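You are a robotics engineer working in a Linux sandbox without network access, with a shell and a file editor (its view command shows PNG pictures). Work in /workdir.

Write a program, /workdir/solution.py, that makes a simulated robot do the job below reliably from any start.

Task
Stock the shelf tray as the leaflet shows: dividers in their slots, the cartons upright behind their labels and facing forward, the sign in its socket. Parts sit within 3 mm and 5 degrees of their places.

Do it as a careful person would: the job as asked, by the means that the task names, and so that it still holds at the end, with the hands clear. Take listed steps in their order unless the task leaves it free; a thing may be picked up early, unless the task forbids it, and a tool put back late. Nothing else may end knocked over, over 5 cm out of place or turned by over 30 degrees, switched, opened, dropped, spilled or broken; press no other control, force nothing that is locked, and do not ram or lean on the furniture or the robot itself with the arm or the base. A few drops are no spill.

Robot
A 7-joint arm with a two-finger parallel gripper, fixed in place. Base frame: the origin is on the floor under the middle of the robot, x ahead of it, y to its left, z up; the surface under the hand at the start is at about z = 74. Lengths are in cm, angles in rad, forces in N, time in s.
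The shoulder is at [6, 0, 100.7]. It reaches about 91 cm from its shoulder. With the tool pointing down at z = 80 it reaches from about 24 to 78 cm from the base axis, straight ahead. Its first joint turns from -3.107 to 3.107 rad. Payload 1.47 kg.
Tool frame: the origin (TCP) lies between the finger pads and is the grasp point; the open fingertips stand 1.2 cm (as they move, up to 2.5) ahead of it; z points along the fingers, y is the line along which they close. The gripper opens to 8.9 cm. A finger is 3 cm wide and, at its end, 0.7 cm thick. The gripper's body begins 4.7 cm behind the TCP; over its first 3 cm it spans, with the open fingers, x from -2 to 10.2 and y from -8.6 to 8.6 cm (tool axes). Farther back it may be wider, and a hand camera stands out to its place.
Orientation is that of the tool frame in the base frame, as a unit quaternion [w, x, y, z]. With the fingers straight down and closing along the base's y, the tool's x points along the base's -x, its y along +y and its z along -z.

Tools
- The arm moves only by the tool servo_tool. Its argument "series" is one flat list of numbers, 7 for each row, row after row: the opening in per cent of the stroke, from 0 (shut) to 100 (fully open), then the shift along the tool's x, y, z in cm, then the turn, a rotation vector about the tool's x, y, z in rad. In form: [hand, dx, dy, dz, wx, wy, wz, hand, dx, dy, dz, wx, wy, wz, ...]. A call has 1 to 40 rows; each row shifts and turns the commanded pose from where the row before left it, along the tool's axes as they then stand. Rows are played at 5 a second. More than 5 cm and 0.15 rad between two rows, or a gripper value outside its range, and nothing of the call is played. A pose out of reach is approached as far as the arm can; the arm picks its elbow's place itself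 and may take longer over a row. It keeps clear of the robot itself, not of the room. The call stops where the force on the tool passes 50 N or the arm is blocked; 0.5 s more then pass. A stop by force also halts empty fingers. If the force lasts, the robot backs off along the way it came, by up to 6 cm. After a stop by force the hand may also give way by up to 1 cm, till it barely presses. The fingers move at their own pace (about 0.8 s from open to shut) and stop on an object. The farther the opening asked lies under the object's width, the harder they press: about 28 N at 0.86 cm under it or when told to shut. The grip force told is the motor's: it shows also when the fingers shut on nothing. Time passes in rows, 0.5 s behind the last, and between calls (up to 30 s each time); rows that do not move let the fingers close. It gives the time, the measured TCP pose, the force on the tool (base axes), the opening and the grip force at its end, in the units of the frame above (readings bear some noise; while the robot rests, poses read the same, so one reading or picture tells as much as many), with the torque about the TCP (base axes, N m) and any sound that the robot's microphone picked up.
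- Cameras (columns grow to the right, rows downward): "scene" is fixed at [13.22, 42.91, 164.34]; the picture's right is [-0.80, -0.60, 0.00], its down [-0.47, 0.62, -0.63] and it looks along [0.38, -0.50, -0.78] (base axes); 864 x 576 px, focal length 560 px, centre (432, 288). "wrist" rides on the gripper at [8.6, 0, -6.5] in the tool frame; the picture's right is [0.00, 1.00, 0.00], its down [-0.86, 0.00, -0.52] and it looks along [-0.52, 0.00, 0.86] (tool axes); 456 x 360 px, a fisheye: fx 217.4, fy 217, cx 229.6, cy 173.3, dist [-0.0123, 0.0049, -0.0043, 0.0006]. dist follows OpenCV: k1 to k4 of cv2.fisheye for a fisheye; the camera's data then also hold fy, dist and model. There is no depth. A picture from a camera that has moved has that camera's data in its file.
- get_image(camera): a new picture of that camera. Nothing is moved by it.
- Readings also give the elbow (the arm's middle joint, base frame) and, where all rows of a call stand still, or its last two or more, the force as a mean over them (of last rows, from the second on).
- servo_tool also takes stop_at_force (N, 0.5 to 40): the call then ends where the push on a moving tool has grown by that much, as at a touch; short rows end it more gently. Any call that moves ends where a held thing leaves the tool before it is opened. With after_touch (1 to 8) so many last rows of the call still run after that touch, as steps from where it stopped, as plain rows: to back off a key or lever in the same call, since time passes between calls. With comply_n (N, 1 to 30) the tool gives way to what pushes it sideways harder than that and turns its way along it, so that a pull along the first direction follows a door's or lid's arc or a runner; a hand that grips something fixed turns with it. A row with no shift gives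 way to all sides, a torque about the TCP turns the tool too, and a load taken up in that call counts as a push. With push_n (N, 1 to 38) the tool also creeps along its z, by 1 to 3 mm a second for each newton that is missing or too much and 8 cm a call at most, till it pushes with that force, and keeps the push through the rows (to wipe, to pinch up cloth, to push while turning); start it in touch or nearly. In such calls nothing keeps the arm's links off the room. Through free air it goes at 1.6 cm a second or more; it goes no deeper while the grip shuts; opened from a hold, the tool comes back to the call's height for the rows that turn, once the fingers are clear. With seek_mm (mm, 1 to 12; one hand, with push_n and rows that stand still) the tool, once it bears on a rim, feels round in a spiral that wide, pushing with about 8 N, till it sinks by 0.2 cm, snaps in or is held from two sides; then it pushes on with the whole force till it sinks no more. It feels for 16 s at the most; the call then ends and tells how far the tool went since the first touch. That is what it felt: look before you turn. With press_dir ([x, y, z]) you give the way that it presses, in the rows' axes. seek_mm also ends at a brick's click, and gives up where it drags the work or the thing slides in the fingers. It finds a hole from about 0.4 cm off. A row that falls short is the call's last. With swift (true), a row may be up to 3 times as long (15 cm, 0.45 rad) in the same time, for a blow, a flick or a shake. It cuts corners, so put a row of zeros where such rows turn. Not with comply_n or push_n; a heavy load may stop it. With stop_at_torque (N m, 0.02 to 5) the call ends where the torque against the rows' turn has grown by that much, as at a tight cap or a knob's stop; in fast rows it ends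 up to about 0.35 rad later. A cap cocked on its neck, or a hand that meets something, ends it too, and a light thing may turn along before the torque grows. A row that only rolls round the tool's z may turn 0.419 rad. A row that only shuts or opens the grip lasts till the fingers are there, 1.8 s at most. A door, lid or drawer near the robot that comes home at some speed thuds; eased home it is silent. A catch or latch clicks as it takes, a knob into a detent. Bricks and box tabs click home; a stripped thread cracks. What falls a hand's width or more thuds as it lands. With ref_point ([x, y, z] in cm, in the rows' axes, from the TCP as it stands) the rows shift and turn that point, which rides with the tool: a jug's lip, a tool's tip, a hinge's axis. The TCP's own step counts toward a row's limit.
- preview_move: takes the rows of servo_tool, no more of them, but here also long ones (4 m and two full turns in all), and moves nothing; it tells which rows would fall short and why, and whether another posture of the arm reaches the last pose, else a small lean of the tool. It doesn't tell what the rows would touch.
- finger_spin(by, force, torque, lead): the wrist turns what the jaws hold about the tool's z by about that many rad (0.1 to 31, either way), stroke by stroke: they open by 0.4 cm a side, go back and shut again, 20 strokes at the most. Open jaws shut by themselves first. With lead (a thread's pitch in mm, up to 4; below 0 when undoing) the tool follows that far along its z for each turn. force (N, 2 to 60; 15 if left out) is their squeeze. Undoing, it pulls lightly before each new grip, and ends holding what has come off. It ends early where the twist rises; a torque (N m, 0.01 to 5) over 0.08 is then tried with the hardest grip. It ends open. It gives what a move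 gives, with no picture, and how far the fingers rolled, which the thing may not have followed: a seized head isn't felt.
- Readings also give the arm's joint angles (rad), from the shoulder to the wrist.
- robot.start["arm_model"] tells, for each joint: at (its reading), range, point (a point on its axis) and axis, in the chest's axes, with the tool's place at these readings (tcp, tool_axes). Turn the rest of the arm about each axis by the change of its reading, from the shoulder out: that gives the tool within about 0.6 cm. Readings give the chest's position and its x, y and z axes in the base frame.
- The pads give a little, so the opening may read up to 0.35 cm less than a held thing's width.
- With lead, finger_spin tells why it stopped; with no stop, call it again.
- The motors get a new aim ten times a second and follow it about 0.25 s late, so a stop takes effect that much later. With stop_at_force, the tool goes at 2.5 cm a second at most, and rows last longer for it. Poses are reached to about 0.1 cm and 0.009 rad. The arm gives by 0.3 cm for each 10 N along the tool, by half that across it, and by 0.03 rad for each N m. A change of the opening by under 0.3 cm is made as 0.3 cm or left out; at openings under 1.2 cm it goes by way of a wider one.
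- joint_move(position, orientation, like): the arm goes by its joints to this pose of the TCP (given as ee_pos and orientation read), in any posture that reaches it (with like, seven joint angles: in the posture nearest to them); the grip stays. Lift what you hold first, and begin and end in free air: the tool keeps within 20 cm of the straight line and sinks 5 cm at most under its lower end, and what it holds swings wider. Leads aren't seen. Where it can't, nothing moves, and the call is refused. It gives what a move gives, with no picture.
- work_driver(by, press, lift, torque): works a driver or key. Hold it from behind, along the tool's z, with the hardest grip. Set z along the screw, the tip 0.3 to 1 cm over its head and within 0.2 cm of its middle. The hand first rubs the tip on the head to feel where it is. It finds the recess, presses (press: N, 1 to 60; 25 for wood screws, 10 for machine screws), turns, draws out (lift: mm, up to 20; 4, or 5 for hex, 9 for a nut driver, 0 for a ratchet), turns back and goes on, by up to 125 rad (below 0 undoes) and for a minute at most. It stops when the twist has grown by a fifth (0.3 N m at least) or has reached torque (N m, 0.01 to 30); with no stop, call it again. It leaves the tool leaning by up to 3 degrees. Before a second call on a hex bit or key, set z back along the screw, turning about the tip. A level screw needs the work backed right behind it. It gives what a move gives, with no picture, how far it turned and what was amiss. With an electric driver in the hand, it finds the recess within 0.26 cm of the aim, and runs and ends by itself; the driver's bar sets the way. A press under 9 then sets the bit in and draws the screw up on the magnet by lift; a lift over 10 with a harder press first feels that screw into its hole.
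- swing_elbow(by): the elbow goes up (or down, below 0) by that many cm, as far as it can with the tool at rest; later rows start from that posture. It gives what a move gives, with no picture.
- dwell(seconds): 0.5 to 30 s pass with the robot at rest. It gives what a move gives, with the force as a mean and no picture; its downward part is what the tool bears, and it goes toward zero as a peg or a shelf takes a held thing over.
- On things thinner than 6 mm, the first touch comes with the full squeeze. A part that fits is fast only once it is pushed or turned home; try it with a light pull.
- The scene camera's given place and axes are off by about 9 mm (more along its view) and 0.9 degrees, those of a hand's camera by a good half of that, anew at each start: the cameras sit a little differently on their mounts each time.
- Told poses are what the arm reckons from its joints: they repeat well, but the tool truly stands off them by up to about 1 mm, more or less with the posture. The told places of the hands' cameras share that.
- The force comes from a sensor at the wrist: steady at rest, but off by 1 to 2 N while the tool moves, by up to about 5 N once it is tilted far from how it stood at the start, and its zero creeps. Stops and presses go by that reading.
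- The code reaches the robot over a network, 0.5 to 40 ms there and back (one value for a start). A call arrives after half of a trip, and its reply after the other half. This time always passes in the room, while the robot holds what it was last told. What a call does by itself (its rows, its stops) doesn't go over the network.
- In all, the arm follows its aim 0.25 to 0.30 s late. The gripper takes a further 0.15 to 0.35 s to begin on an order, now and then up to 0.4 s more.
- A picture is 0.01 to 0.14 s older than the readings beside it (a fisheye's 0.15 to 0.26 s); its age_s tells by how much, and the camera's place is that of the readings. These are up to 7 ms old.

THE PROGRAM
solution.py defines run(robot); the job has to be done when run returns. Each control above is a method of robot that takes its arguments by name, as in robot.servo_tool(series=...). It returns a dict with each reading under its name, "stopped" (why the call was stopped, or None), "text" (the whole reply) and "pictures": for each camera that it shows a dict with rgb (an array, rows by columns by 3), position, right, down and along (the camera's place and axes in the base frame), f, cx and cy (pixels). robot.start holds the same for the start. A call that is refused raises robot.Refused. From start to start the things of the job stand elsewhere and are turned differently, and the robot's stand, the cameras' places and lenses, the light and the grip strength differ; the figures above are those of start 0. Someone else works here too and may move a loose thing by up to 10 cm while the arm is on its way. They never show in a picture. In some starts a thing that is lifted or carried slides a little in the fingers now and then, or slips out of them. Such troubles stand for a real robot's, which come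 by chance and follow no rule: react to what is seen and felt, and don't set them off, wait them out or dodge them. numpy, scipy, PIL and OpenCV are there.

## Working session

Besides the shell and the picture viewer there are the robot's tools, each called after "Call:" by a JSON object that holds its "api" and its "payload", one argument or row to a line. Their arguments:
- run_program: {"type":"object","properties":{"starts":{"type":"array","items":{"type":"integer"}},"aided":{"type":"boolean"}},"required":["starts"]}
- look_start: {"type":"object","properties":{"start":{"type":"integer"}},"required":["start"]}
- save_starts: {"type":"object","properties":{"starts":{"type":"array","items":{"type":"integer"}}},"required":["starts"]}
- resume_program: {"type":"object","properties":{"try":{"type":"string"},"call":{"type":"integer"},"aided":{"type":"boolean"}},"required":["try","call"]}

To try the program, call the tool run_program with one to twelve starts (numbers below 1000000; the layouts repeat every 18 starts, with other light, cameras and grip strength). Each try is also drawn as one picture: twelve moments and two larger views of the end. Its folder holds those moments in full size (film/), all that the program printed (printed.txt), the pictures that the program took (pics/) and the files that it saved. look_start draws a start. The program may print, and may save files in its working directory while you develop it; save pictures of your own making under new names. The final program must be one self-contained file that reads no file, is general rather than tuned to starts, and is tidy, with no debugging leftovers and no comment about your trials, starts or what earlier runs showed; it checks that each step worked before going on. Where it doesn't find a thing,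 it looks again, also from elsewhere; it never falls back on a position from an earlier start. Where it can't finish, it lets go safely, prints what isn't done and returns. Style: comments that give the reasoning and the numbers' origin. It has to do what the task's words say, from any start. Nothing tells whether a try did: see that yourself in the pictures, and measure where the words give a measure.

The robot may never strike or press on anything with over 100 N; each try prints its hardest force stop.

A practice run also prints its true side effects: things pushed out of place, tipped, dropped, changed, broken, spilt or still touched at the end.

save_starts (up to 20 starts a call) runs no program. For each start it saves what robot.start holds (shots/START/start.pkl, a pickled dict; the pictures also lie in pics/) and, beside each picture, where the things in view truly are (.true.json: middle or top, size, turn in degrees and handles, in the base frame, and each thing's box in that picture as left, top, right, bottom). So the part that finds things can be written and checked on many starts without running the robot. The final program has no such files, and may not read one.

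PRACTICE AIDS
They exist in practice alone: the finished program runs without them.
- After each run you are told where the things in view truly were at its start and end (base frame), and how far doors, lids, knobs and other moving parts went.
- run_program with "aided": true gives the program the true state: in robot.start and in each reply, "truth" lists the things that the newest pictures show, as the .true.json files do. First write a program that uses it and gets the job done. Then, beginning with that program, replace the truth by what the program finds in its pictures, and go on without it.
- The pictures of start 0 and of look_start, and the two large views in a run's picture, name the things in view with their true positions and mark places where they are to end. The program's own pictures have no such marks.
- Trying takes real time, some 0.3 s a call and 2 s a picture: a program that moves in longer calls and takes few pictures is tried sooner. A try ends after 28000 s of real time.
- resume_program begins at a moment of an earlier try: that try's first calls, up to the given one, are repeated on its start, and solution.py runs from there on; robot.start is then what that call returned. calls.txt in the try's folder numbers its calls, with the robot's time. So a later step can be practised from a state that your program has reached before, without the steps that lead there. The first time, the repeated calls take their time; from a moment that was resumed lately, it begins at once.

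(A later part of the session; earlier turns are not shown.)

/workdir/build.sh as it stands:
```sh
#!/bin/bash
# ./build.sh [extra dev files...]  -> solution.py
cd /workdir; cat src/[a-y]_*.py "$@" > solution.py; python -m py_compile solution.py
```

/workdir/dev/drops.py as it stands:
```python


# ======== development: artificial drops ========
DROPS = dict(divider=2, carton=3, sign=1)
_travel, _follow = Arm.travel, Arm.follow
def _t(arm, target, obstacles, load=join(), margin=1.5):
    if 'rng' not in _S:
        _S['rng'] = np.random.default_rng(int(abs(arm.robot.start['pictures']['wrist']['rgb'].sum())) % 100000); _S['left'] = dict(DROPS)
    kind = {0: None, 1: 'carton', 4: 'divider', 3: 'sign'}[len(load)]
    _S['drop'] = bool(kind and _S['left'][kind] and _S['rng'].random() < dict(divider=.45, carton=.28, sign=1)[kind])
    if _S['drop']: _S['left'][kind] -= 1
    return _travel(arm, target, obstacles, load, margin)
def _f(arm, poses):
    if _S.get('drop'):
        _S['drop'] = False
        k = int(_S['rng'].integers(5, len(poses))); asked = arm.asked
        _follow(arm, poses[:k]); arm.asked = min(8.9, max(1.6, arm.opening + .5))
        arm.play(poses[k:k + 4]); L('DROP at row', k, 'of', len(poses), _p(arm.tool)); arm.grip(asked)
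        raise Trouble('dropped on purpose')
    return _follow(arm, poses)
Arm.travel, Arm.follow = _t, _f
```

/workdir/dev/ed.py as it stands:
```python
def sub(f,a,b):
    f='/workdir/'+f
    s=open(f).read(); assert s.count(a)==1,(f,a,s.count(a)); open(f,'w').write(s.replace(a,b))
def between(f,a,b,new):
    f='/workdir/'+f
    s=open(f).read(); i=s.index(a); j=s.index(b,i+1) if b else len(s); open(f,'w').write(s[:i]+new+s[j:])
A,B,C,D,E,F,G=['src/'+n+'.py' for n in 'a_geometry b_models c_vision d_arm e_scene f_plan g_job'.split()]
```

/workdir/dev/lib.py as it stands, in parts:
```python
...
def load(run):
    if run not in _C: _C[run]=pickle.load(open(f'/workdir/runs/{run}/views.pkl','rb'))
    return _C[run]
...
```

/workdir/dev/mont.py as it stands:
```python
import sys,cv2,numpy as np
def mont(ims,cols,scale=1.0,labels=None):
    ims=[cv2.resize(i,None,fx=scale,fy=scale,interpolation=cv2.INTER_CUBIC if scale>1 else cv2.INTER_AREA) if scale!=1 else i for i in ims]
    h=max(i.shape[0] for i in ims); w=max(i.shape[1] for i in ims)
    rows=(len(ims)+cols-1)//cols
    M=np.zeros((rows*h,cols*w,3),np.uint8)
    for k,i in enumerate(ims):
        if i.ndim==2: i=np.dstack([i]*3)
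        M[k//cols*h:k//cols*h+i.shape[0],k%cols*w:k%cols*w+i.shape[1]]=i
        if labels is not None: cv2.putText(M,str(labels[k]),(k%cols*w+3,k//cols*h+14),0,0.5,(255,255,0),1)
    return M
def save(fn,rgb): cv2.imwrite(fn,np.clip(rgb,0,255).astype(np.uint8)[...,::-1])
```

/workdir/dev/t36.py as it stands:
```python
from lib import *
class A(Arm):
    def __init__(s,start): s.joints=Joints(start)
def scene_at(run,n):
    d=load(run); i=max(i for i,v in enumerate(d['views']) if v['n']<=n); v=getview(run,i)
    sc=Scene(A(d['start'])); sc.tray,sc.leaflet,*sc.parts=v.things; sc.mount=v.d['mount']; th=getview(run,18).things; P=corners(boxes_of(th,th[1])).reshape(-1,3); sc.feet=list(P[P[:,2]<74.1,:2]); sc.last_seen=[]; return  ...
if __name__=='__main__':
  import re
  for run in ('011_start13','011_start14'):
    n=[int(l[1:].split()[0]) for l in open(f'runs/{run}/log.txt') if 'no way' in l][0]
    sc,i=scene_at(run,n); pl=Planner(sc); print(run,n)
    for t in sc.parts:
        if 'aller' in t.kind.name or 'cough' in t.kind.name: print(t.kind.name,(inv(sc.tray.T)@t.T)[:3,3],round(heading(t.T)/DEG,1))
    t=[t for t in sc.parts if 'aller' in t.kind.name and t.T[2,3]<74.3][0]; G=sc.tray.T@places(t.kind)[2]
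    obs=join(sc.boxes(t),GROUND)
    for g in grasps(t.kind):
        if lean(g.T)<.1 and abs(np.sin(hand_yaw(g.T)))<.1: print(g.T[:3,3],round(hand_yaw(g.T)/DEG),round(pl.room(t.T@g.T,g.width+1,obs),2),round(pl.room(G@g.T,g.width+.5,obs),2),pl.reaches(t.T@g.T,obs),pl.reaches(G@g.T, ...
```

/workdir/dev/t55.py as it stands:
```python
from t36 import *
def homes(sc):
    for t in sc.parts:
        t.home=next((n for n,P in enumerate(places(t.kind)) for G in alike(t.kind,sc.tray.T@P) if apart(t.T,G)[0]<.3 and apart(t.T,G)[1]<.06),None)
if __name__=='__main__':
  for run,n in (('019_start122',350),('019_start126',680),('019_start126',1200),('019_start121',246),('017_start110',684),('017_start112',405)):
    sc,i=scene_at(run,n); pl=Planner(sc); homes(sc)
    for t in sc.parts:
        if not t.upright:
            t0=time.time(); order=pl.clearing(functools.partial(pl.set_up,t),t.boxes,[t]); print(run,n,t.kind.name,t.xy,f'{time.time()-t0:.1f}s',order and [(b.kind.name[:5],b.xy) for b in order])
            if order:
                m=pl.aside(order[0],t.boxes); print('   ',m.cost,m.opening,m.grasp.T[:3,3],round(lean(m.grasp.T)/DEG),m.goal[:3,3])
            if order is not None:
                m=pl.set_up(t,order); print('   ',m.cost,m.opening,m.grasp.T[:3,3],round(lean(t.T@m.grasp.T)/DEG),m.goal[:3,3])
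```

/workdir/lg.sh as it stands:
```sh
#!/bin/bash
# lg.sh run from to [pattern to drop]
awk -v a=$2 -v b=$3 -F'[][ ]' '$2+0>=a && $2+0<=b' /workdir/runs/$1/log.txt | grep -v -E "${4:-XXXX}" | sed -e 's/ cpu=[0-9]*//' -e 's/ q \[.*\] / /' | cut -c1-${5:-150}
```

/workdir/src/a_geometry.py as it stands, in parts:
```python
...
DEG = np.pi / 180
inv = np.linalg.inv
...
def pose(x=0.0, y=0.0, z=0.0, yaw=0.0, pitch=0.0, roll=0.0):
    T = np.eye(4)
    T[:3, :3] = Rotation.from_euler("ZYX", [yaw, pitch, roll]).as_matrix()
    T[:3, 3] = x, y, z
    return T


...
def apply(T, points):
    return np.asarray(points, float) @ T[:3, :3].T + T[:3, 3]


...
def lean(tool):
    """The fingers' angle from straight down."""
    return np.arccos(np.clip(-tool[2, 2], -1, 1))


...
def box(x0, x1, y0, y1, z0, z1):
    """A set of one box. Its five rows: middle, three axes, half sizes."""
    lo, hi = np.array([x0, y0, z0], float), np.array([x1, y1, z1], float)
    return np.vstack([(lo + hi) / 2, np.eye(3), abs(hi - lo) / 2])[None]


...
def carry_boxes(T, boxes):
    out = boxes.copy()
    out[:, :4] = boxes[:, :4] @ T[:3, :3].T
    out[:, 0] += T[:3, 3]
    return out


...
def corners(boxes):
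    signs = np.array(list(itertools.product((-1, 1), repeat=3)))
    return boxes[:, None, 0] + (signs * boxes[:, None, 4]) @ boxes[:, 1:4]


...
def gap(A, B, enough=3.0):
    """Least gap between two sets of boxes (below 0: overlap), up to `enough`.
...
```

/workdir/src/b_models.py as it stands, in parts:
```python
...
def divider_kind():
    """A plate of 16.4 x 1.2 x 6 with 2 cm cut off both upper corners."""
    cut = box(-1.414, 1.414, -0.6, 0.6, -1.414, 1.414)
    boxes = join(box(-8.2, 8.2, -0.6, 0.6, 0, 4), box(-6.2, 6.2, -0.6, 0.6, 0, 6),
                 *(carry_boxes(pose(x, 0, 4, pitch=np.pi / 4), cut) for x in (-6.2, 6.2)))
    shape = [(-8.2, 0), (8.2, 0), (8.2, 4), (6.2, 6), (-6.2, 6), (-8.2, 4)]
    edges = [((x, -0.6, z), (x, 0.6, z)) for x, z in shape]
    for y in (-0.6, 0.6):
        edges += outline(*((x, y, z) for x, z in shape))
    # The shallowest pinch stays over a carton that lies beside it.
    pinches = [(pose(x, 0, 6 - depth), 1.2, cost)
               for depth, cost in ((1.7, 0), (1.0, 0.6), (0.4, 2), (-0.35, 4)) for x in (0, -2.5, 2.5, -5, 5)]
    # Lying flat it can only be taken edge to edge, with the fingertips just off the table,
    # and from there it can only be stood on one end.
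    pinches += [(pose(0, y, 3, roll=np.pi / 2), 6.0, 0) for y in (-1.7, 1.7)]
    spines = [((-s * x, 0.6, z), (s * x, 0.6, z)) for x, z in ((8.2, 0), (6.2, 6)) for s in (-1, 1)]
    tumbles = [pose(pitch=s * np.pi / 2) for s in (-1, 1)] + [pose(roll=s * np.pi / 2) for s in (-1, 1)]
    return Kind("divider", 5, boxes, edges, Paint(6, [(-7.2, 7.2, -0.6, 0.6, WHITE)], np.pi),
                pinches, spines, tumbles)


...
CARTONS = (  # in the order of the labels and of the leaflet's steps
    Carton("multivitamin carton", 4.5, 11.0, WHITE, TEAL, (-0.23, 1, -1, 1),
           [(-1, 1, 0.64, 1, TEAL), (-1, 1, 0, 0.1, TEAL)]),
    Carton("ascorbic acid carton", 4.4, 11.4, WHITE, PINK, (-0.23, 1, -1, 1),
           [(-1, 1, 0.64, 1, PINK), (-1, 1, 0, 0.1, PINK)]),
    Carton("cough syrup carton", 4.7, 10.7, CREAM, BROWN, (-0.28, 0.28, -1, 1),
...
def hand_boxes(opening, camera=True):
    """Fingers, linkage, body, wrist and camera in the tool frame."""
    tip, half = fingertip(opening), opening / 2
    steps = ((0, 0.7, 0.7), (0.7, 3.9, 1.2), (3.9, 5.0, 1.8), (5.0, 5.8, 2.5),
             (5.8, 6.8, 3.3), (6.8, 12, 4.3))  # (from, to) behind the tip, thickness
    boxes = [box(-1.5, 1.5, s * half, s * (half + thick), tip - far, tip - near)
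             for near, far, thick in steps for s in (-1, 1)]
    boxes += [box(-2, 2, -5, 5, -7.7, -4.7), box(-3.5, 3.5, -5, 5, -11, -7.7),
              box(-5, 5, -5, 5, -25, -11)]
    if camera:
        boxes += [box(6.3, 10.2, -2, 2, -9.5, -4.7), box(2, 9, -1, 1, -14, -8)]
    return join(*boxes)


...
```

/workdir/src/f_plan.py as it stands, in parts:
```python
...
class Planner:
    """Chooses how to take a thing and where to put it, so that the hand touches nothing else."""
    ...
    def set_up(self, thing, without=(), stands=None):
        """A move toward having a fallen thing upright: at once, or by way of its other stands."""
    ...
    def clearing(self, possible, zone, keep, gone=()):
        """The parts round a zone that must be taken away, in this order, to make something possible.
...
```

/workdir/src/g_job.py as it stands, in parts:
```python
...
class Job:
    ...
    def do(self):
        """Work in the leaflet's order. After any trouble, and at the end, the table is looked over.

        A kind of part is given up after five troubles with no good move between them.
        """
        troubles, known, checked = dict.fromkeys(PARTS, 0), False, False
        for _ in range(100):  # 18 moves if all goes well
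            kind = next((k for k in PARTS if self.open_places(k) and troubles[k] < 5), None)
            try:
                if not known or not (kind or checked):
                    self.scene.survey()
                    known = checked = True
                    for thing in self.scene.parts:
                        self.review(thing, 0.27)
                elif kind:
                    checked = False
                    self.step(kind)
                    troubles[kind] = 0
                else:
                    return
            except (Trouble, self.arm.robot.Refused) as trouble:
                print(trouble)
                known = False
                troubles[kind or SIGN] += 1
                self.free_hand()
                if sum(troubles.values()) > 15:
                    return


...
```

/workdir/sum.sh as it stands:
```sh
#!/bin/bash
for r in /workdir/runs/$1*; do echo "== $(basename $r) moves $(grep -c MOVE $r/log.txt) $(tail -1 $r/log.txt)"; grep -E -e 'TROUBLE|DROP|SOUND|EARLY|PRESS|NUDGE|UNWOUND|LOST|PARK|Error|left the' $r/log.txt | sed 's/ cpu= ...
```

```bash
cd /workdir; cat runs/023_start137/printed.txt; grep -n -E "TROUBLE|MOVE|DROP|LOST" runs/023_start137/log.txt | sed 's/ cpu=[0-9]*//' | cut -c1-190 | sed -n '1,14p'; awk -F'[][ ]' '$2+0>=551 && $2+0<=588' runs/023_start137/log.txt | sed 's/ cpu=[0-9]*//' | cut -c1-200 | sed -n '1,6p;28,40p'; diff <(cat src/[a-y]_*.py dev/debug.py dev/drops.py) runs/023_start137/solution.py
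```

```text
the arm stopped: stopped in row 9: the held thing left the tool; the commanded pose is now the measured one
the arm stopped: stopped in row 5: the held thing left the tool; the commanded pose is now the measured one
dropped on purpose
dropped on purpose
dropped on purpose
the arm stopped: fell short
dropped on purpose
Not done: 2 x multivitamin carton not in place.
48:[62 t=115] MOVE divider (41.55,-21.59,74.00 y-11.6 l0.0) -> (0.00,6.40,0.60 y0.0 l0.0) cost 0.00 open 3.4 grasp (0.00,0.00,5.39 y0.0 l0.0)
88:[101 t=195] MOVE divider (43.16,26.87,74.00 y0.7 l0.0) -> (-0.00,0.00,0.60 y0.0 l0.0) cost 0.00 open 3.4 grasp (0.00,0.00,5.39 y0.0 l0.0)
112:[121 t=239] MOVE divider (41.93,20.33,74.00 y13.8 l0.0) -> (-0.00,-6.40,0.60 y0.0 l0.0) cost 0.00 open 3.4 grasp (0.00,0.00,5.39 y0.0 l0.0)
137:[141 t=276] MOVE divider (42.93,32.62,74.00 y12.3 l0.0) -> (0.00,-12.80,0.60 y180.0 l0.0) cost 0.00 open 3.4 grasp (-0.00,-0.00,5.39 y180.0 l0.0)
162:[162 t=324] MOVE divider (43.18,-30.12,74.00 y-2.4 l0.0) -> (-0.00,12.80,0.60 y180.0 l0.0) cost 1.25 open 3.4 grasp (2.50,-0.00,5.39 y180.0 l0.0)
186:[184 t=371] MOVE multivitamin carton (67.81,-24.32,74.00 y137.5 l0.0) -> (5.00,9.60,0.60 y0.0 l0.0) cost 0.00 open 6.7 grasp (0.00,0.00,10.23 y0.0 l0.0)
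216:[208 t=420] MOVE multivitamin carton (58.58,19.35,74.00 y-0.5 l0.0) -> (-5.00,9.60,0.60 y0.0 l0.0) cost 0.00 open 6.7 grasp (0.00,0.00,10.23 y0.0 l0.0)
226:[216 t=435] TROUBLE the arm stopped: stopped in row 9: the held thing left the tool; the commanded pose is now the measured one ['0.87']
227:[216 t=435] LOST multivitamin carton (58.60,19.34,87.45 y-0.6 l0.0)
267:[262 t=498] MOVE multivitamin carton (58.68,19.39,74.00 y-0.8 l0.0) -> (-5.00,9.60,0.60 y0.0 l0.0) cost 0.00 open 6.7 grasp (0.00,0.00,10.23 y0.0 l0.0)
277:[270 t=526] TROUBLE the arm stopped: stopped in row 5: the held thing left the tool; the commanded pose is now the measured one ['0.82']
278:[270 t=526] LOST multivitamin carton (58.62,19.43,81.75 y-0.5 l0.1)
318:[316 t=590] MOVE multivitamin carton (58.60,19.50,74.00 y-0.6 l0.0) -> (-5.00,9.60,0.60 y0.0 l0.0) cost 0.00 open 6.7 grasp (0.00,0.00,10.23 y0.0 l0.0)
329:[325 t=619] DROP at row 10 of 19 (49.00,11.50,98.01 y-0.2 l0.3)
[552 t=1046]   view 138
[552 t=1046]   settle multi 0.96 (43.40,26.93,74.00 y149.9 l0.0) err[ 0.   -0.07  0.   -0.1 ]
[552 t=1046]   print 0.90 32.9 
[553 t=1052]    servo 26  [44.29, 24.38, 96.55] f [1.1, -1.2, -0.7] g 6.72 0.1 q [ 0.14 -0.02  0.5   2.06 -0.17  1.15  1.94]  
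[554 t=1053]    servo 1  [44.29, 24.38, 96.55] f [0.9, -1.3, -0.6] g 8.88 0.0 q [ 0.14 -0.02  0.5   2.06 -0.17  1.15  1.94]  
[556 t=1054]   view 139
[577 t=1096]   trayfit 1 0.86 0.05
[577 t=1096]   trayfit 1 0.87 0.05
[578 t=1097]    servo 1  [50.99, 3.14, 95.82] f [0.8, -0.7, -2.3] g 4.36 23.3 q [-0.09 -0.05  0.15  2.12  0.01  1.07  0.07]  
[579 t=1105]    servo 39 F [50.97, 3.2, 87.21] f [0.8, -0.5, -2.2] g 4.36 23.0 q [-0.08  0.07  0.15  2.25 -0.01  0.82  0.08]  
[580 t=1106]    servo 1  [50.98, 3.18, 87.89] f [0.9, -0.3, -2.4] g 4.36 23.3 q [-0.08  0.06  0.15  2.25 -0.01  0.84  0.08]  
[581 t=1109]    servo 10 F [51.0, 3.19, 85.86] f [0.8, -0.8, -2.1] g 4.36 23.1 q [-0.08  0.09  0.15  2.27 -0.01  0.78  0.09]  
[581 t=1109]   lowered [-0.    0.06  0.13]
[582 t=1110]    servo 1  [51.01, 3.19, 85.87] f [0.9, -0.6, -0.7] g 6.6 0.2 q [-0.08  0.09  0.15  2.27 -0.01  0.79  0.09]  
[583 t=1111]    servo 6  [50.99, 3.22, 92.94] f [1.0, -0.7, -0.7] g 6.6 0.0 q [-0.08 -0.02  0.15  2.17  0.01  0.99  0.07]  
[585 t=1112]   view 145
[585 t=1112]   settle ascor 0.91 (51.07,3.28,74.60 y-0.4 l0.0) err[ 0.07 -0.02  0.    0.57]
[585 t=1112]   print 0.97 7.7 
[585 t=1112]   placed (1, array([0.08, 0.09]))
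```

```bash
cd /workdir; awk -F'[][ ]' '$2+0>=585 && $2+0<=589' runs/023_start137/log.txt | sed 's/ cpu=[0-9]*//' | cut -c1-200 | tail -7; sed -n '586,589p' runs/023_start137/calls.txt | cut -c1-400; for r in runs/018*; do echo $r $(grep -c 'TROUBLE' $r/log.txt); done; grep -h -B1 "fell short" runs/01[89]*/log.txt runs/02*/log.txt | sed 's/ cpu=[0-9]*//' | cut -c1-200
```

```text
[585 t=1112]   placed (1, array([0.08, 0.09]))
[585 t=1112] MOVE ascorbic acid carton (55.29,41.34,74.00 y7.8 l0.0) -> (5.00,3.20,0.60 y0.0 l0.0) cost 0.12 open 6.6 grasp (0.00,0.00,10.64 y0.0 l0.0)
[586 t=1115]    servo 1  [50.99, 3.23, 92.9] f [0.9, -0.7, -0.7] g 6.6 0.1 q [-0.08 -0.02  0.15  2.17  0.01  0.99  0.07]  
[587 t=1119]    servo 17  [55.58, 41.28, 91.42] f [0.9, -0.9, -0.8] g 6.6 0.1 q [ 0.47  0.68  0.34  1.26 -0.22  1.23  0.68]  
[587 t=1119] TROUBLE the arm stopped: fell short ['0.91']
[588 t=1127]    servo 37  [52.94, -30.82, 102.98] f [0.8, -2.0, -0.5] g 6.6 0.0 q [-0.28 -0.09 -0.3   2.22 -0.07  0.41  0.04]  
[589 t=1128]    servo 1  [52.95, -30.84, 103.03] f [0.7, -1.7, -0.7] g 8.88 0.1 q [-0.28 -0.09 -0.3   2.22 -0.07  0.41  0.04]  
586 1114.8 s servo_tool
587 1118.9 s servo_tool
588 1126.8 s servo_tool
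589 1127.9 s servo_tool
runs/018_start200 1
runs/018_start201 0
runs/018_start202 3
runs/018_start203 0
runs/018_start204 2
runs/018_start205 0
runs/018_start206 4
runs/018_start207 0
runs/018_start208 5
runs/018_start209 1
[532 t=1012]    servo 40  [60.8, 35.67, 95.94] f [0.2, 0.2, -0.2] g 6.81 0.1 q [ 0.55  1.05  0.09  0.43 -0.04  1.81  0.24]  
[532 t=1012] TROUBLE the arm stopped: fell short ['0.39']
--
[594 t=1124]    servo 40  [61.24, 35.58, 95.98] f [0.1, 0.1, -0.2] g 6.81 0.1 q [ 0.57  1.11 -0.07  0.33  0.09  1.84  0.26]  
[594 t=1124] TROUBLE the arm stopped: fell short ['0.95']
--
[660 t=1242]    servo 40  [60.24, 35.29, 96.1] f [0.2, -0.2, -0.2] g 6.81 0.1 q [ 0.58  1.06 -0.11  0.4   0.14  1.85  0.23]  
[660 t=1242] TROUBLE the arm stopped: fell short ['0.93']
--
[587 t=1119]    servo 17  [55.58, 41.28, 91.42] f [0.9, -0.9, -0.8] g 6.6 0.1 q [ 0.47  0.68  0.34  1.26 -0.22  1.23  0.68]  
[587 t=1119] TROUBLE the arm stopped: fell short ['0.91']
```

```bash
cd /workdir/dev; cat > t60.py <<'E'
from t55 import *
sc,i=scene_at('023_start130',742); homes(sc); pl=Planner(sc)
t=[t for t in sc.parts if not t.upright][0]
print(t.T)
d=load('023_start130'); v=d['views'][i]; print(v['n'], v['tool'])
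T=v['tool'].copy(); 
for p in ([53.09,19.0,81.21],):
    T[:3,3]=p
    hb=hand_boxes(5.36)
    for o in [sc.tray]+sc.parts:
        gs=[gap(carry_boxes(T,hb[k:k+1]),o.boxes) for k in range(len(hb))]
        if min(gs)<3: print(o.kind.name,o.T[:3,3],np.round(gs,1))
        if min(gs)<3 and o.kind in CARTONS: print(np.round(apply(inv(T),corners(o.boxes)[0]),1)[[1,3,5,7]])
E
python t60.py; ./../lg.sh 023_start130 737 744 'view|trayfit' 220;  ./../lg.sh 023_start130 795 798 'view|trayfit' 220; ./../lg.sh 023_start130 899 912 'view|trayfit' 220
```

```text
[[ 1.   -0.   -0.02 53.05]
 [ 0.02 -0.    1.   14.75]
 [-0.   -1.   -0.   76.21]
 [ 0.    0.    0.    1.  ]]
741 [[-0.02  1.   -0.01 52.98]
 [ 0.87  0.02  0.49 17.09]
 [ 0.49 -0.   -0.87 84.48]
 [ 0.    0.    0.    1.  ]]
multivitamin carton [55.89  9.39 74.6 ] [3.  3.  3.  3.  3.  3.  3.  3.  3.  3.  3.  2.8 2.3 0.8 2.7 3.  3. ]
[[-8.2  0.3 -9.7]
 [-4.3  0.3 -7.5]
 [-8.2  4.8 -9.7]
 [-4.3  4.8 -7.5]]
multivitamin carton [50.93  9.54 74.6 ] [3.  3.  3.  3.  3.  3.  3.  3.  3.  3.  2.5 2.8 2.  0.6 2.7 3.  3. ]
[[-7.9 -4.7 -9.6]
 [-4.  -4.6 -7.3]
 [-8.  -0.2 -9.6]
 [-4.1 -0.1 -7.4]]
allergy syrup carton [60.01 23.06 74.  ] [3.  0.8 3.  0.3 3.  1.7 3.  2.  3.  2.2 3.  2.4 2.6 3.  3.  3.  3. ]
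[[ 3.7  4.2 -1.9]
 [ 7.6  5.3  0.3]
 [ 2.7  8.7 -2.5]
 [ 6.6  9.8 -0.3]]
multivitamin carton [45.99  9.56 74.6 ] [3.  3.  3.  3.  3.  3.  3.  3.  3.  3.  2.5 3.  2.  0.6 2.7 3.  3. ]
[[-7.8 -9.6 -9.5]
 [-3.9 -9.5 -7.2]
 [-7.9 -5.1 -9.5]
 [-4.  -5.  -7.3]]
ascorbic acid carton [53.05 14.75 76.21] [0.4 0.6 0.8 0.7 3.  3.  3.  3.  3.  3.  3.  3.  3.  3.  3.  3.  3. ]
[[ 4.8 -2.3  6. ]
 [ 2.6 -2.3  9.8]
 [ 4.8  2.1  6. ]
 [ 2.7  2.1  9.8]]
[737 t=1435]   admit False asc 0.36(45.59,3.36,74.60 y-0.5 l0.0) asc 0.22(55.66,2.55,74.60 y-0.3 l0.0) asc 0.15(50.75,3.20,74.60 y2.5 l0.0) asc 0.00(89.70,-5.70,74.00 y87.6 l0.0)
[737 t=1435]   admit True asc 0.84(53.05,14.75,76.21 y1.3 l89.9)* asc 0.84(53.05,14.76,76.20 y1.3 l90.0) asc 0.84(53.05,14.76,76.20 y1.3 l90.0) asc 0.79(53.07,14.07,76.21 y1.3 l90.0) asc 0.78(53.08,14.71,76.29 y1.4 l89.6
[737 t=1435] SURVEY tray (50.93,-0.05,74.00 y-0.1 l0.0) mount [ 0.26  0.42 -0.91] [-0.44 -0.08 -0.04] missing [] 
[737 t=1435] MOVE ascorbic acid carton (53.05,14.75,76.21 y1.3 l89.9) -> PARK(32.72,28.45,76.20 y-120.0 l90.0) cost 6.32 open 5.4 grasp (-0.00,-2.92,5.23 y-90.0 l60.0)
[738 t=1450]    servo 1  [53.21, 7.6, 96.26] f [0.7, -0.9, 0.4] g 5.36 0.1  
[739 t=1455]    servo 26  [52.97, 17.1, 84.45] f [1.5, -1.1, 0.2] g 5.36 0.0  
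[741 t=1456]   settle ascor 1.00 (53.08,14.76,76.21 y1.3 l89.9) err[  -0.05   -0.05    0.01 -146.68]
[741 t=1456]   print 0.96 0.0 
[742 t=1458]    servo 3  [53.0, 18.1, 82.75] f [1.6, -1.8, 0.4] g 5.36 0.1  
[743 t=1461]    servo 21 F [53.09, 19.0, 81.21] f [1.6, -0.8, 1.5] g 5.36 0.1 stopped in row 12: the force on the tool changed by as much as was ask 
[744 t=1462]    servo 5  [53.04, 16.01, 86.41] f [1.2, -1.3, 0.1] g 5.36 0.2  
[744 t=1462] TROUBLE the fingers met something on their way to the ascorbic acid carton ['0.86']
[795 t=1543]   settle ascor 1.00 (53.10,14.73,76.21 y1.4 l89.9) err[  -0.04   -0.08    0.01 -146.59]
[795 t=1543]   print 0.98 0.0 
[796 t=1544]    servo 3  [52.98, 18.03, 82.58] f [1.5, -1.5, 0.8] g 5.36 0.0  
[797 t=1547]    servo 21 F [53.0, 18.83, 81.29] f [1.0, -1.6, 1.1] g 5.36 0.0 stopped in row 10: the force on the tool changed by as much as was ask 
[798 t=1548]    servo 5  [53.03, 15.82, 86.45] f [1.0, -1.2, 0.4] g 5.36 0.0  
[798 t=1548] TROUBLE the fingers met something on their way to the ascorbic acid carton ['0.85']
[899 t=1701]   settle* tray 0.88 (50.93,-0.04,74.00 y-0.1 l0.0) 
[899 t=1701] SURVEY tray (50.93,-0.05,74.00 y-0.1 l0.0) mount [ 0.26  0.42 -0.91] [-0.44 -0.08 -0.04] missing [] 
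[899 t=1701] MOVE ascorbic acid carton (53.06,14.72,76.21 y1.2 l89.9) -> PARK(32.72,28.45,76.20 y-120.0 l90.0) cost 11.91 open 4.8 grasp (-0.00,-3.00,5.41 y-90.0 l72.0)
[900 t=1709]    servo 1  [48.9, 1.62, 95.99] f [1.0, -0.9, 1.0] g 4.89 0.0  
[901 t=1713]    servo 19  [52.96, 18.29, 84.99] f [1.7, -1.3, 0.3] g 4.89 0.1  
[903 t=1714]   settle ascor 0.94 (53.09,14.68,76.21 y1.2 l89.9) err[  -0.03   -0.12    0.01 -146.77]
[903 t=1714]   print 0.52 0.0 
[904 t=1716]    servo 3  [52.95, 18.93, 83.02] f [1.8, -1.2, 0.5] g 4.89 0.0  
[905 t=1716]    servo 1  [52.96, 18.75, 83.06] f [2.2, -0.8, 0.7] g 4.89 0.0  
[906 t=1717]    servo 1  [53.02, 18.84, 83.05] f [1.8, -1.1, 0.6] g 4.89 0.0  
[907 t=1722]    servo 21 F [52.94, 20.13, 79.24] f [1.7, -1.6, 0.6] g 4.89 0.0  
[908 t=1723]    servo 1  [52.95, 20.14, 79.26] f [1.6, -1.5, 1.1] g 4.39 24.0  
[909 t=1732]    servo 40  [37.37, 25.85, 84.97] f [1.8, -0.3, -1.1] g 4.39 23.9  
[910 t=1732]    servo 1  [37.4, 25.79, 84.37] f [1.3, 0.4, -0.6] g 4.39 24.3  
[911 t=1734]    swing [37.41, 25.79, 84.38] [-0.46 -0.14  1.26  2.52 -0.32  0.61  1.58] None
```

```bash
cd /workdir/dev; python - <<'E'
from ed import *
sub(B,"    pinches += [(pose(0, y, 3, roll=np.pi / 2), 6.0, 0) for y in (-1.7, 1.7)]",
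"    pinches += [(pose(x, y, 3, roll=np.pi / 2), 6.0, abs(x) / 2) for y in (-1.7, 1.7) for x in (0, -2.5, 2.5, -5, 5)]")
sub(B,"box(-3.5, 3.5, -5, 5, -11, -7.7)","box(-4.3, 4.3, -5, 5, -11, -7.7)")
sub(G,"five troubles","eight troubles")
sub(G,"troubles[k] < 5","troubles[k] < 8")
sub(G,"for _ in range(100):  # 18","for _ in range(120):  # 18")
sub(G,"sum(troubles.values()) > 15","sum(troubles.values()) > 20")
E
cd ..; ./build.sh; cd dev; cat > t61.py <<'E'
from t55 import *
for run,n in (('023_start133',287),('023_start130',742),('019_start122',350),('019_start126',680),('019_start126',1200),('019_start121',246),('017_start110',684),('017_start112',405)):
    sc,i=scene_at(run,n); pl=Planner(sc); homes(sc)
    for t in sc.parts:
        if not t.upright:
            t0=time.time(); order=pl.clearing(functools.partial(pl.set_up,t),t.boxes,[t]); print(run,n,t.kind.name,t.xy,f'{time.time()-t0:.1f}s',order and [(b.kind.name[:5],b.xy) for b in order])
            if order is not None:
                m=pl.set_up(t,order); print('   ',m.cost,m.opening,m.grasp.T[:3,3],round(lean(t.T@m.grasp.T)/DEG),m.goal[:3,3])
E
head -12 lib.py; python t61.py
```

```text
import sys,pickle,glob,time,json
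sys.path.insert(0,'/workdir/dev')
from mont import *
exec(''.join(open(f).read() for f in sorted(glob.glob('/workdir/src/[a-y]_*.py'))))
np.set_printoptions(precision=2,suppress=True,linewidth=170)
def toolT(ee):
    T=np.eye(4); q=ee[1]; T[:3,:3]=Rotation.from_quat([*q[1:],q[0]]).as_matrix(); T[:3,3]=ee[0]; return T
def oldviews(run):
    L=[p for p in pickle.load(open(f'/workdir/runs/{run}/log.pkl','rb')) if p['cam']=='wrist']
    T={}
    for p in L:
        for t in p.get('truth') or []: T[tuple(t['centre'])]=t
023_start133 287 divider [41.32 28.94] 3.7s []
    5.652798803272457 8.2 [2.9  2.25 3.  ] 36 [38.22 38.03 82.2 ]
023_start130 742 ascorbic acid carton [52.92 20.45] 8.4s [('aller', array([60.01, 23.06]))]
    3.421137955757763 6.6000000000000005 [-0.   -3.    5.41] 18 [32.71 28.45 76.2 ]
019_start122 350 divider [ 50.47 -17.66] 3.2s []
    5.298045232598467 6.44 [2.64 2.37 3.  ] 21 [ 39.64 -35.78  74.6 ]
019_start126 680 multivitamin carton [53.97 -0.6 ] 6.0s [('divid', array([56.1 , -3.58])), ('divid', array([56.06,  2.79]))]
    4.50547917056765 6.7 [1.61 0.   7.47] 16 [44.22 27.87 74.  ]
019_start126 1200 multivitamin carton [53.98 -0.6 ] 15.4s [('ascor', array([60.96, -6.8 ])), ('ascor', array([55.89, -6.82])), ('divid', array([56.1 , -3.58])), ('divid', array([56.06,  2.79]))]
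    5.650565338261 5.2 [ 3.08 -0.    5.4 ] 20 [63.99 18.12 76.25]
019_start121 246 divider [50.01  2.64] 0.9s []
    4.654327818817063 2.2 [ 0.23 -0.    6.67] 2 [37.67 25.19 74.  ]
017_start110 684 allergy syrup carton [71.1  -6.41] 0.4s []
    8.33222135019897 5.3 [-3.    0.    5.81] 30 [ 63.42 -19.51  74.  ]
017_start110 684 allergy syrup carton [71.25  9.75] 1.7s []
    4.996699504036776 5.3 [0.   3.11 5.45] 5 [63.77 30.49 76.3 ]
017_start112 405 multivitamin carton [67.89  2.78] 1.0s []
    5.301213597213982 5.2 [-3.08  0.    5.6 ] 6 [43.08 25.57 76.25]
```

```bash
cd /workdir; cat src/a_geometry.py
```

```text
"""Stock the shelf tray: dividers, then the four rows of cartons, then the sign.

All seeing is done with the hand camera. Every thing is modelled as a few boxes
with known edges and paint. Paint templates find the things, edge fits give
their poses, and the same boxes are used to keep the hand clear of them.
Lengths are in cm, angles in rad, forces in N; poses are 4x4 matrices.
"""
import contextlib
import functools
import itertools
from collections import namedtuple

import cv2
import numpy as np
from scipy.ndimage import gaussian_filter1d, maximum_filter
from scipy.optimize import least_squares
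from scipy.spatial.transform import Rotation

TABLE = 74.0  # height of the work surface, from the robot's description
HIGH = TABLE + 29  # clears the tallest thing, the leaflet at 26.5
DEG = np.pi / 180
inv = np.linalg.inv


# ---------------------------------------------------------------- geometry

def pose(x=0.0, y=0.0, z=0.0, yaw=0.0, pitch=0.0, roll=0.0):
    T = np.eye(4)
    T[:3, :3] = Rotation.from_euler("ZYX", [yaw, pitch, roll]).as_matrix()
    T[:3, 3] = x, y, z
    return T


def screw(step):
    """The pose for a shift (first three numbers) and a rotation vector."""
    T = np.eye(4)
    T[:3, :3] = cv2.Rodrigues(np.array(step[3:], float))[0]
    T[:3, 3] = step[:3]
    return T


def unscrew(T):
    return np.r_[T[:3, 3], Rotation.from_matrix(T[:3, :3]).as_rotvec()]


def apply(T, points):
    return np.asarray(points, float) @ T[:3, :3].T + T[:3, 3]


def raised(T, height):
    return pose(z=height) @ T


def backed(tool, distance):
    return tool @ pose(z=-distance)


def heading(T):
    return np.arctan2(T[1, 0], T[0, 0])


def wrap(angle):
    return (angle + np.pi) % (2 * np.pi) - np.pi


def apart(A, B):
    """Distance and angle between two poses."""
    step = unscrew(inv(A) @ B)
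    return np.linalg.norm(step[:3]), np.linalg.norm(step[3:])


def hand_pose(x, y, z, yaw, tilt=0.0):
    """Fingers down, camera toward `yaw`; a tilt swings the fingers to the camera's side."""
    return pose(x, y, z, yaw, roll=np.pi) @ pose(pitch=tilt)


def hand_yaw(tool):
    return np.arctan2(tool[0, 1], -tool[1, 1])


def lean(tool):
    """The fingers' angle from straight down."""
    return np.arccos(np.clip(-tool[2, 2], -1, 1))


def glide(A, B, step, sweep=0.0, ease=True):
    """Poses from A to B, `step` cm and 0.13 rad apart at most.

    `sweep` is the part of the turn that is made about the vertical, so that the
    wrist can be sent the long way round. Easing keeps corners from being cut.
    """
    rest = unscrew(inv(A) @ pose(yaw=-sweep) @ B)[3:]
    way = B[:3, 3] - A[:3, 3]
    rows = max(np.linalg.norm(way) / step, (abs(sweep) + np.linalg.norm(rest)) / 0.13)
    shares = np.linspace(0, 1, int(rows * (np.pi / 2 if ease else 1)) + 2)[1:]
    poses = []
    for s in (1 - np.cos(np.pi * shares)) / 2 if ease else shares:
        T = pose(yaw=s * sweep) @ A @ screw([0, 0, 0, *(s * rest)])
        T[:3, 3] = A[:3, 3] + s * way
        poses.append(T)
    return poses


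def box(x0, x1, y0, y1, z0, z1):
    """A set of one box. Its five rows: middle, three axes, half sizes."""
    lo, hi = np.array([x0, y0, z0], float), np.array([x1, y1, z1], float)
    return np.vstack([(lo + hi) / 2, np.eye(3), abs(hi - lo) / 2])[None]


def join(*box_sets):
    return np.concatenate([np.zeros((0, 5, 3)), *box_sets])


def carry_boxes(T, boxes):
    out = boxes.copy()
    out[:, :4] = boxes[:, :4] @ T[:3, :3].T
    out[:, 0] += T[:3, 3]
    return out


def line_frame(a, b):
    """The frame midway between two points whose x runs from the one to the other."""
    way = b - a
    return pose(*(a + b) / 2, np.arctan2(way[1], way[0]), -np.arctan2(way[2], np.hypot(*way[:2])))


def rod(a, b, radius):
    """A box round the line from a to b."""
    half = np.linalg.norm(b - a) / 2 + radius
    return carry_boxes(line_frame(a, b), box(-half, half, -radius, radius, -radius, radius))


def swept(boxes, poses):
    return join(*(carry_boxes(T, boxes) for T in poses))


def corners(boxes):
    signs = np.array(list(itertools.product((-1, 1), repeat=3)))
    return boxes[:, None, 0] + (signs * boxes[:, None, 4]) @ boxes[:, 1:4]


def lowest(boxes):
    return corners(boxes)[..., 2].min()


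def gap(A, B, enough=3.0):
    """Least gap between two sets of boxes (below 0: overlap), up to `enough`.

    By separating axes, which never overrates a gap.
    """
    reach_a, reach_b = (np.einsum("nij,ni->nj", abs(S[:, 1:4]), S[:, 4]) for S in (A, B))
    loose = abs(A[:, None, 0] - B[None, :, 0]) - reach_a[:, None] - reach_b[None]
    i, j = np.nonzero(loose.max(2) < enough)
    if len(i) == 0:
        return enough
    a, b = A[i], B[j]
    cross = np.cross(a[:, 1:4, None], b[:, None, 1:4]).reshape(-1, 9, 3)
    cross /= np.maximum(np.linalg.norm(cross, axis=2, keepdims=True), 1e-6)
    axes = np.concatenate([a[:, 1:4], b[:, 1:4], cross], 1)
    gaps = abs(axes @ (a[:, 0] - b[:, 0])[..., None])
    for s in (a, b):
        gaps -= abs(axes @ s[:, 1:4].transpose(0, 2, 1)) @ s[:, 4, :, None]
    gaps[np.linalg.norm(axes, axis=2) < 0.5] = -np.inf
    return min(enough, gaps.max(1).min())


def inside(points, boxes, grow):
    """Which points lie in one of the boxes, grown by so much?"""
    local = (points[None] - boxes[:, None, 0]) @ boxes[:, 1:4].transpose(0, 2, 1)
    return (abs(local) < boxes[:, None, 4] + grow).all(2).any(0)


def screened(points, eye, boxes, grow):
    """Which points do the boxes, grown by so much, hide from the eye?"""
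    if len(boxes) == 0 or len(points) == 0:
        return np.zeros(len(points), bool)
    axes, half = boxes[:, 1:4].transpose(0, 2, 1), boxes[:, None, 4] + grow
    start = (points[None] - boxes[:, None, 0]) @ axes
    way = (eye - points)[None] @ axes + 1e-9
    t0, t1 = (-half - start) / way, (half - start) / way
    enter, leave = np.minimum(t0, t1).max(2), np.maximum(t0, t1).min(2)
    return (np.maximum(enter, 0) < np.minimum(leave, 1)).any(0)
```

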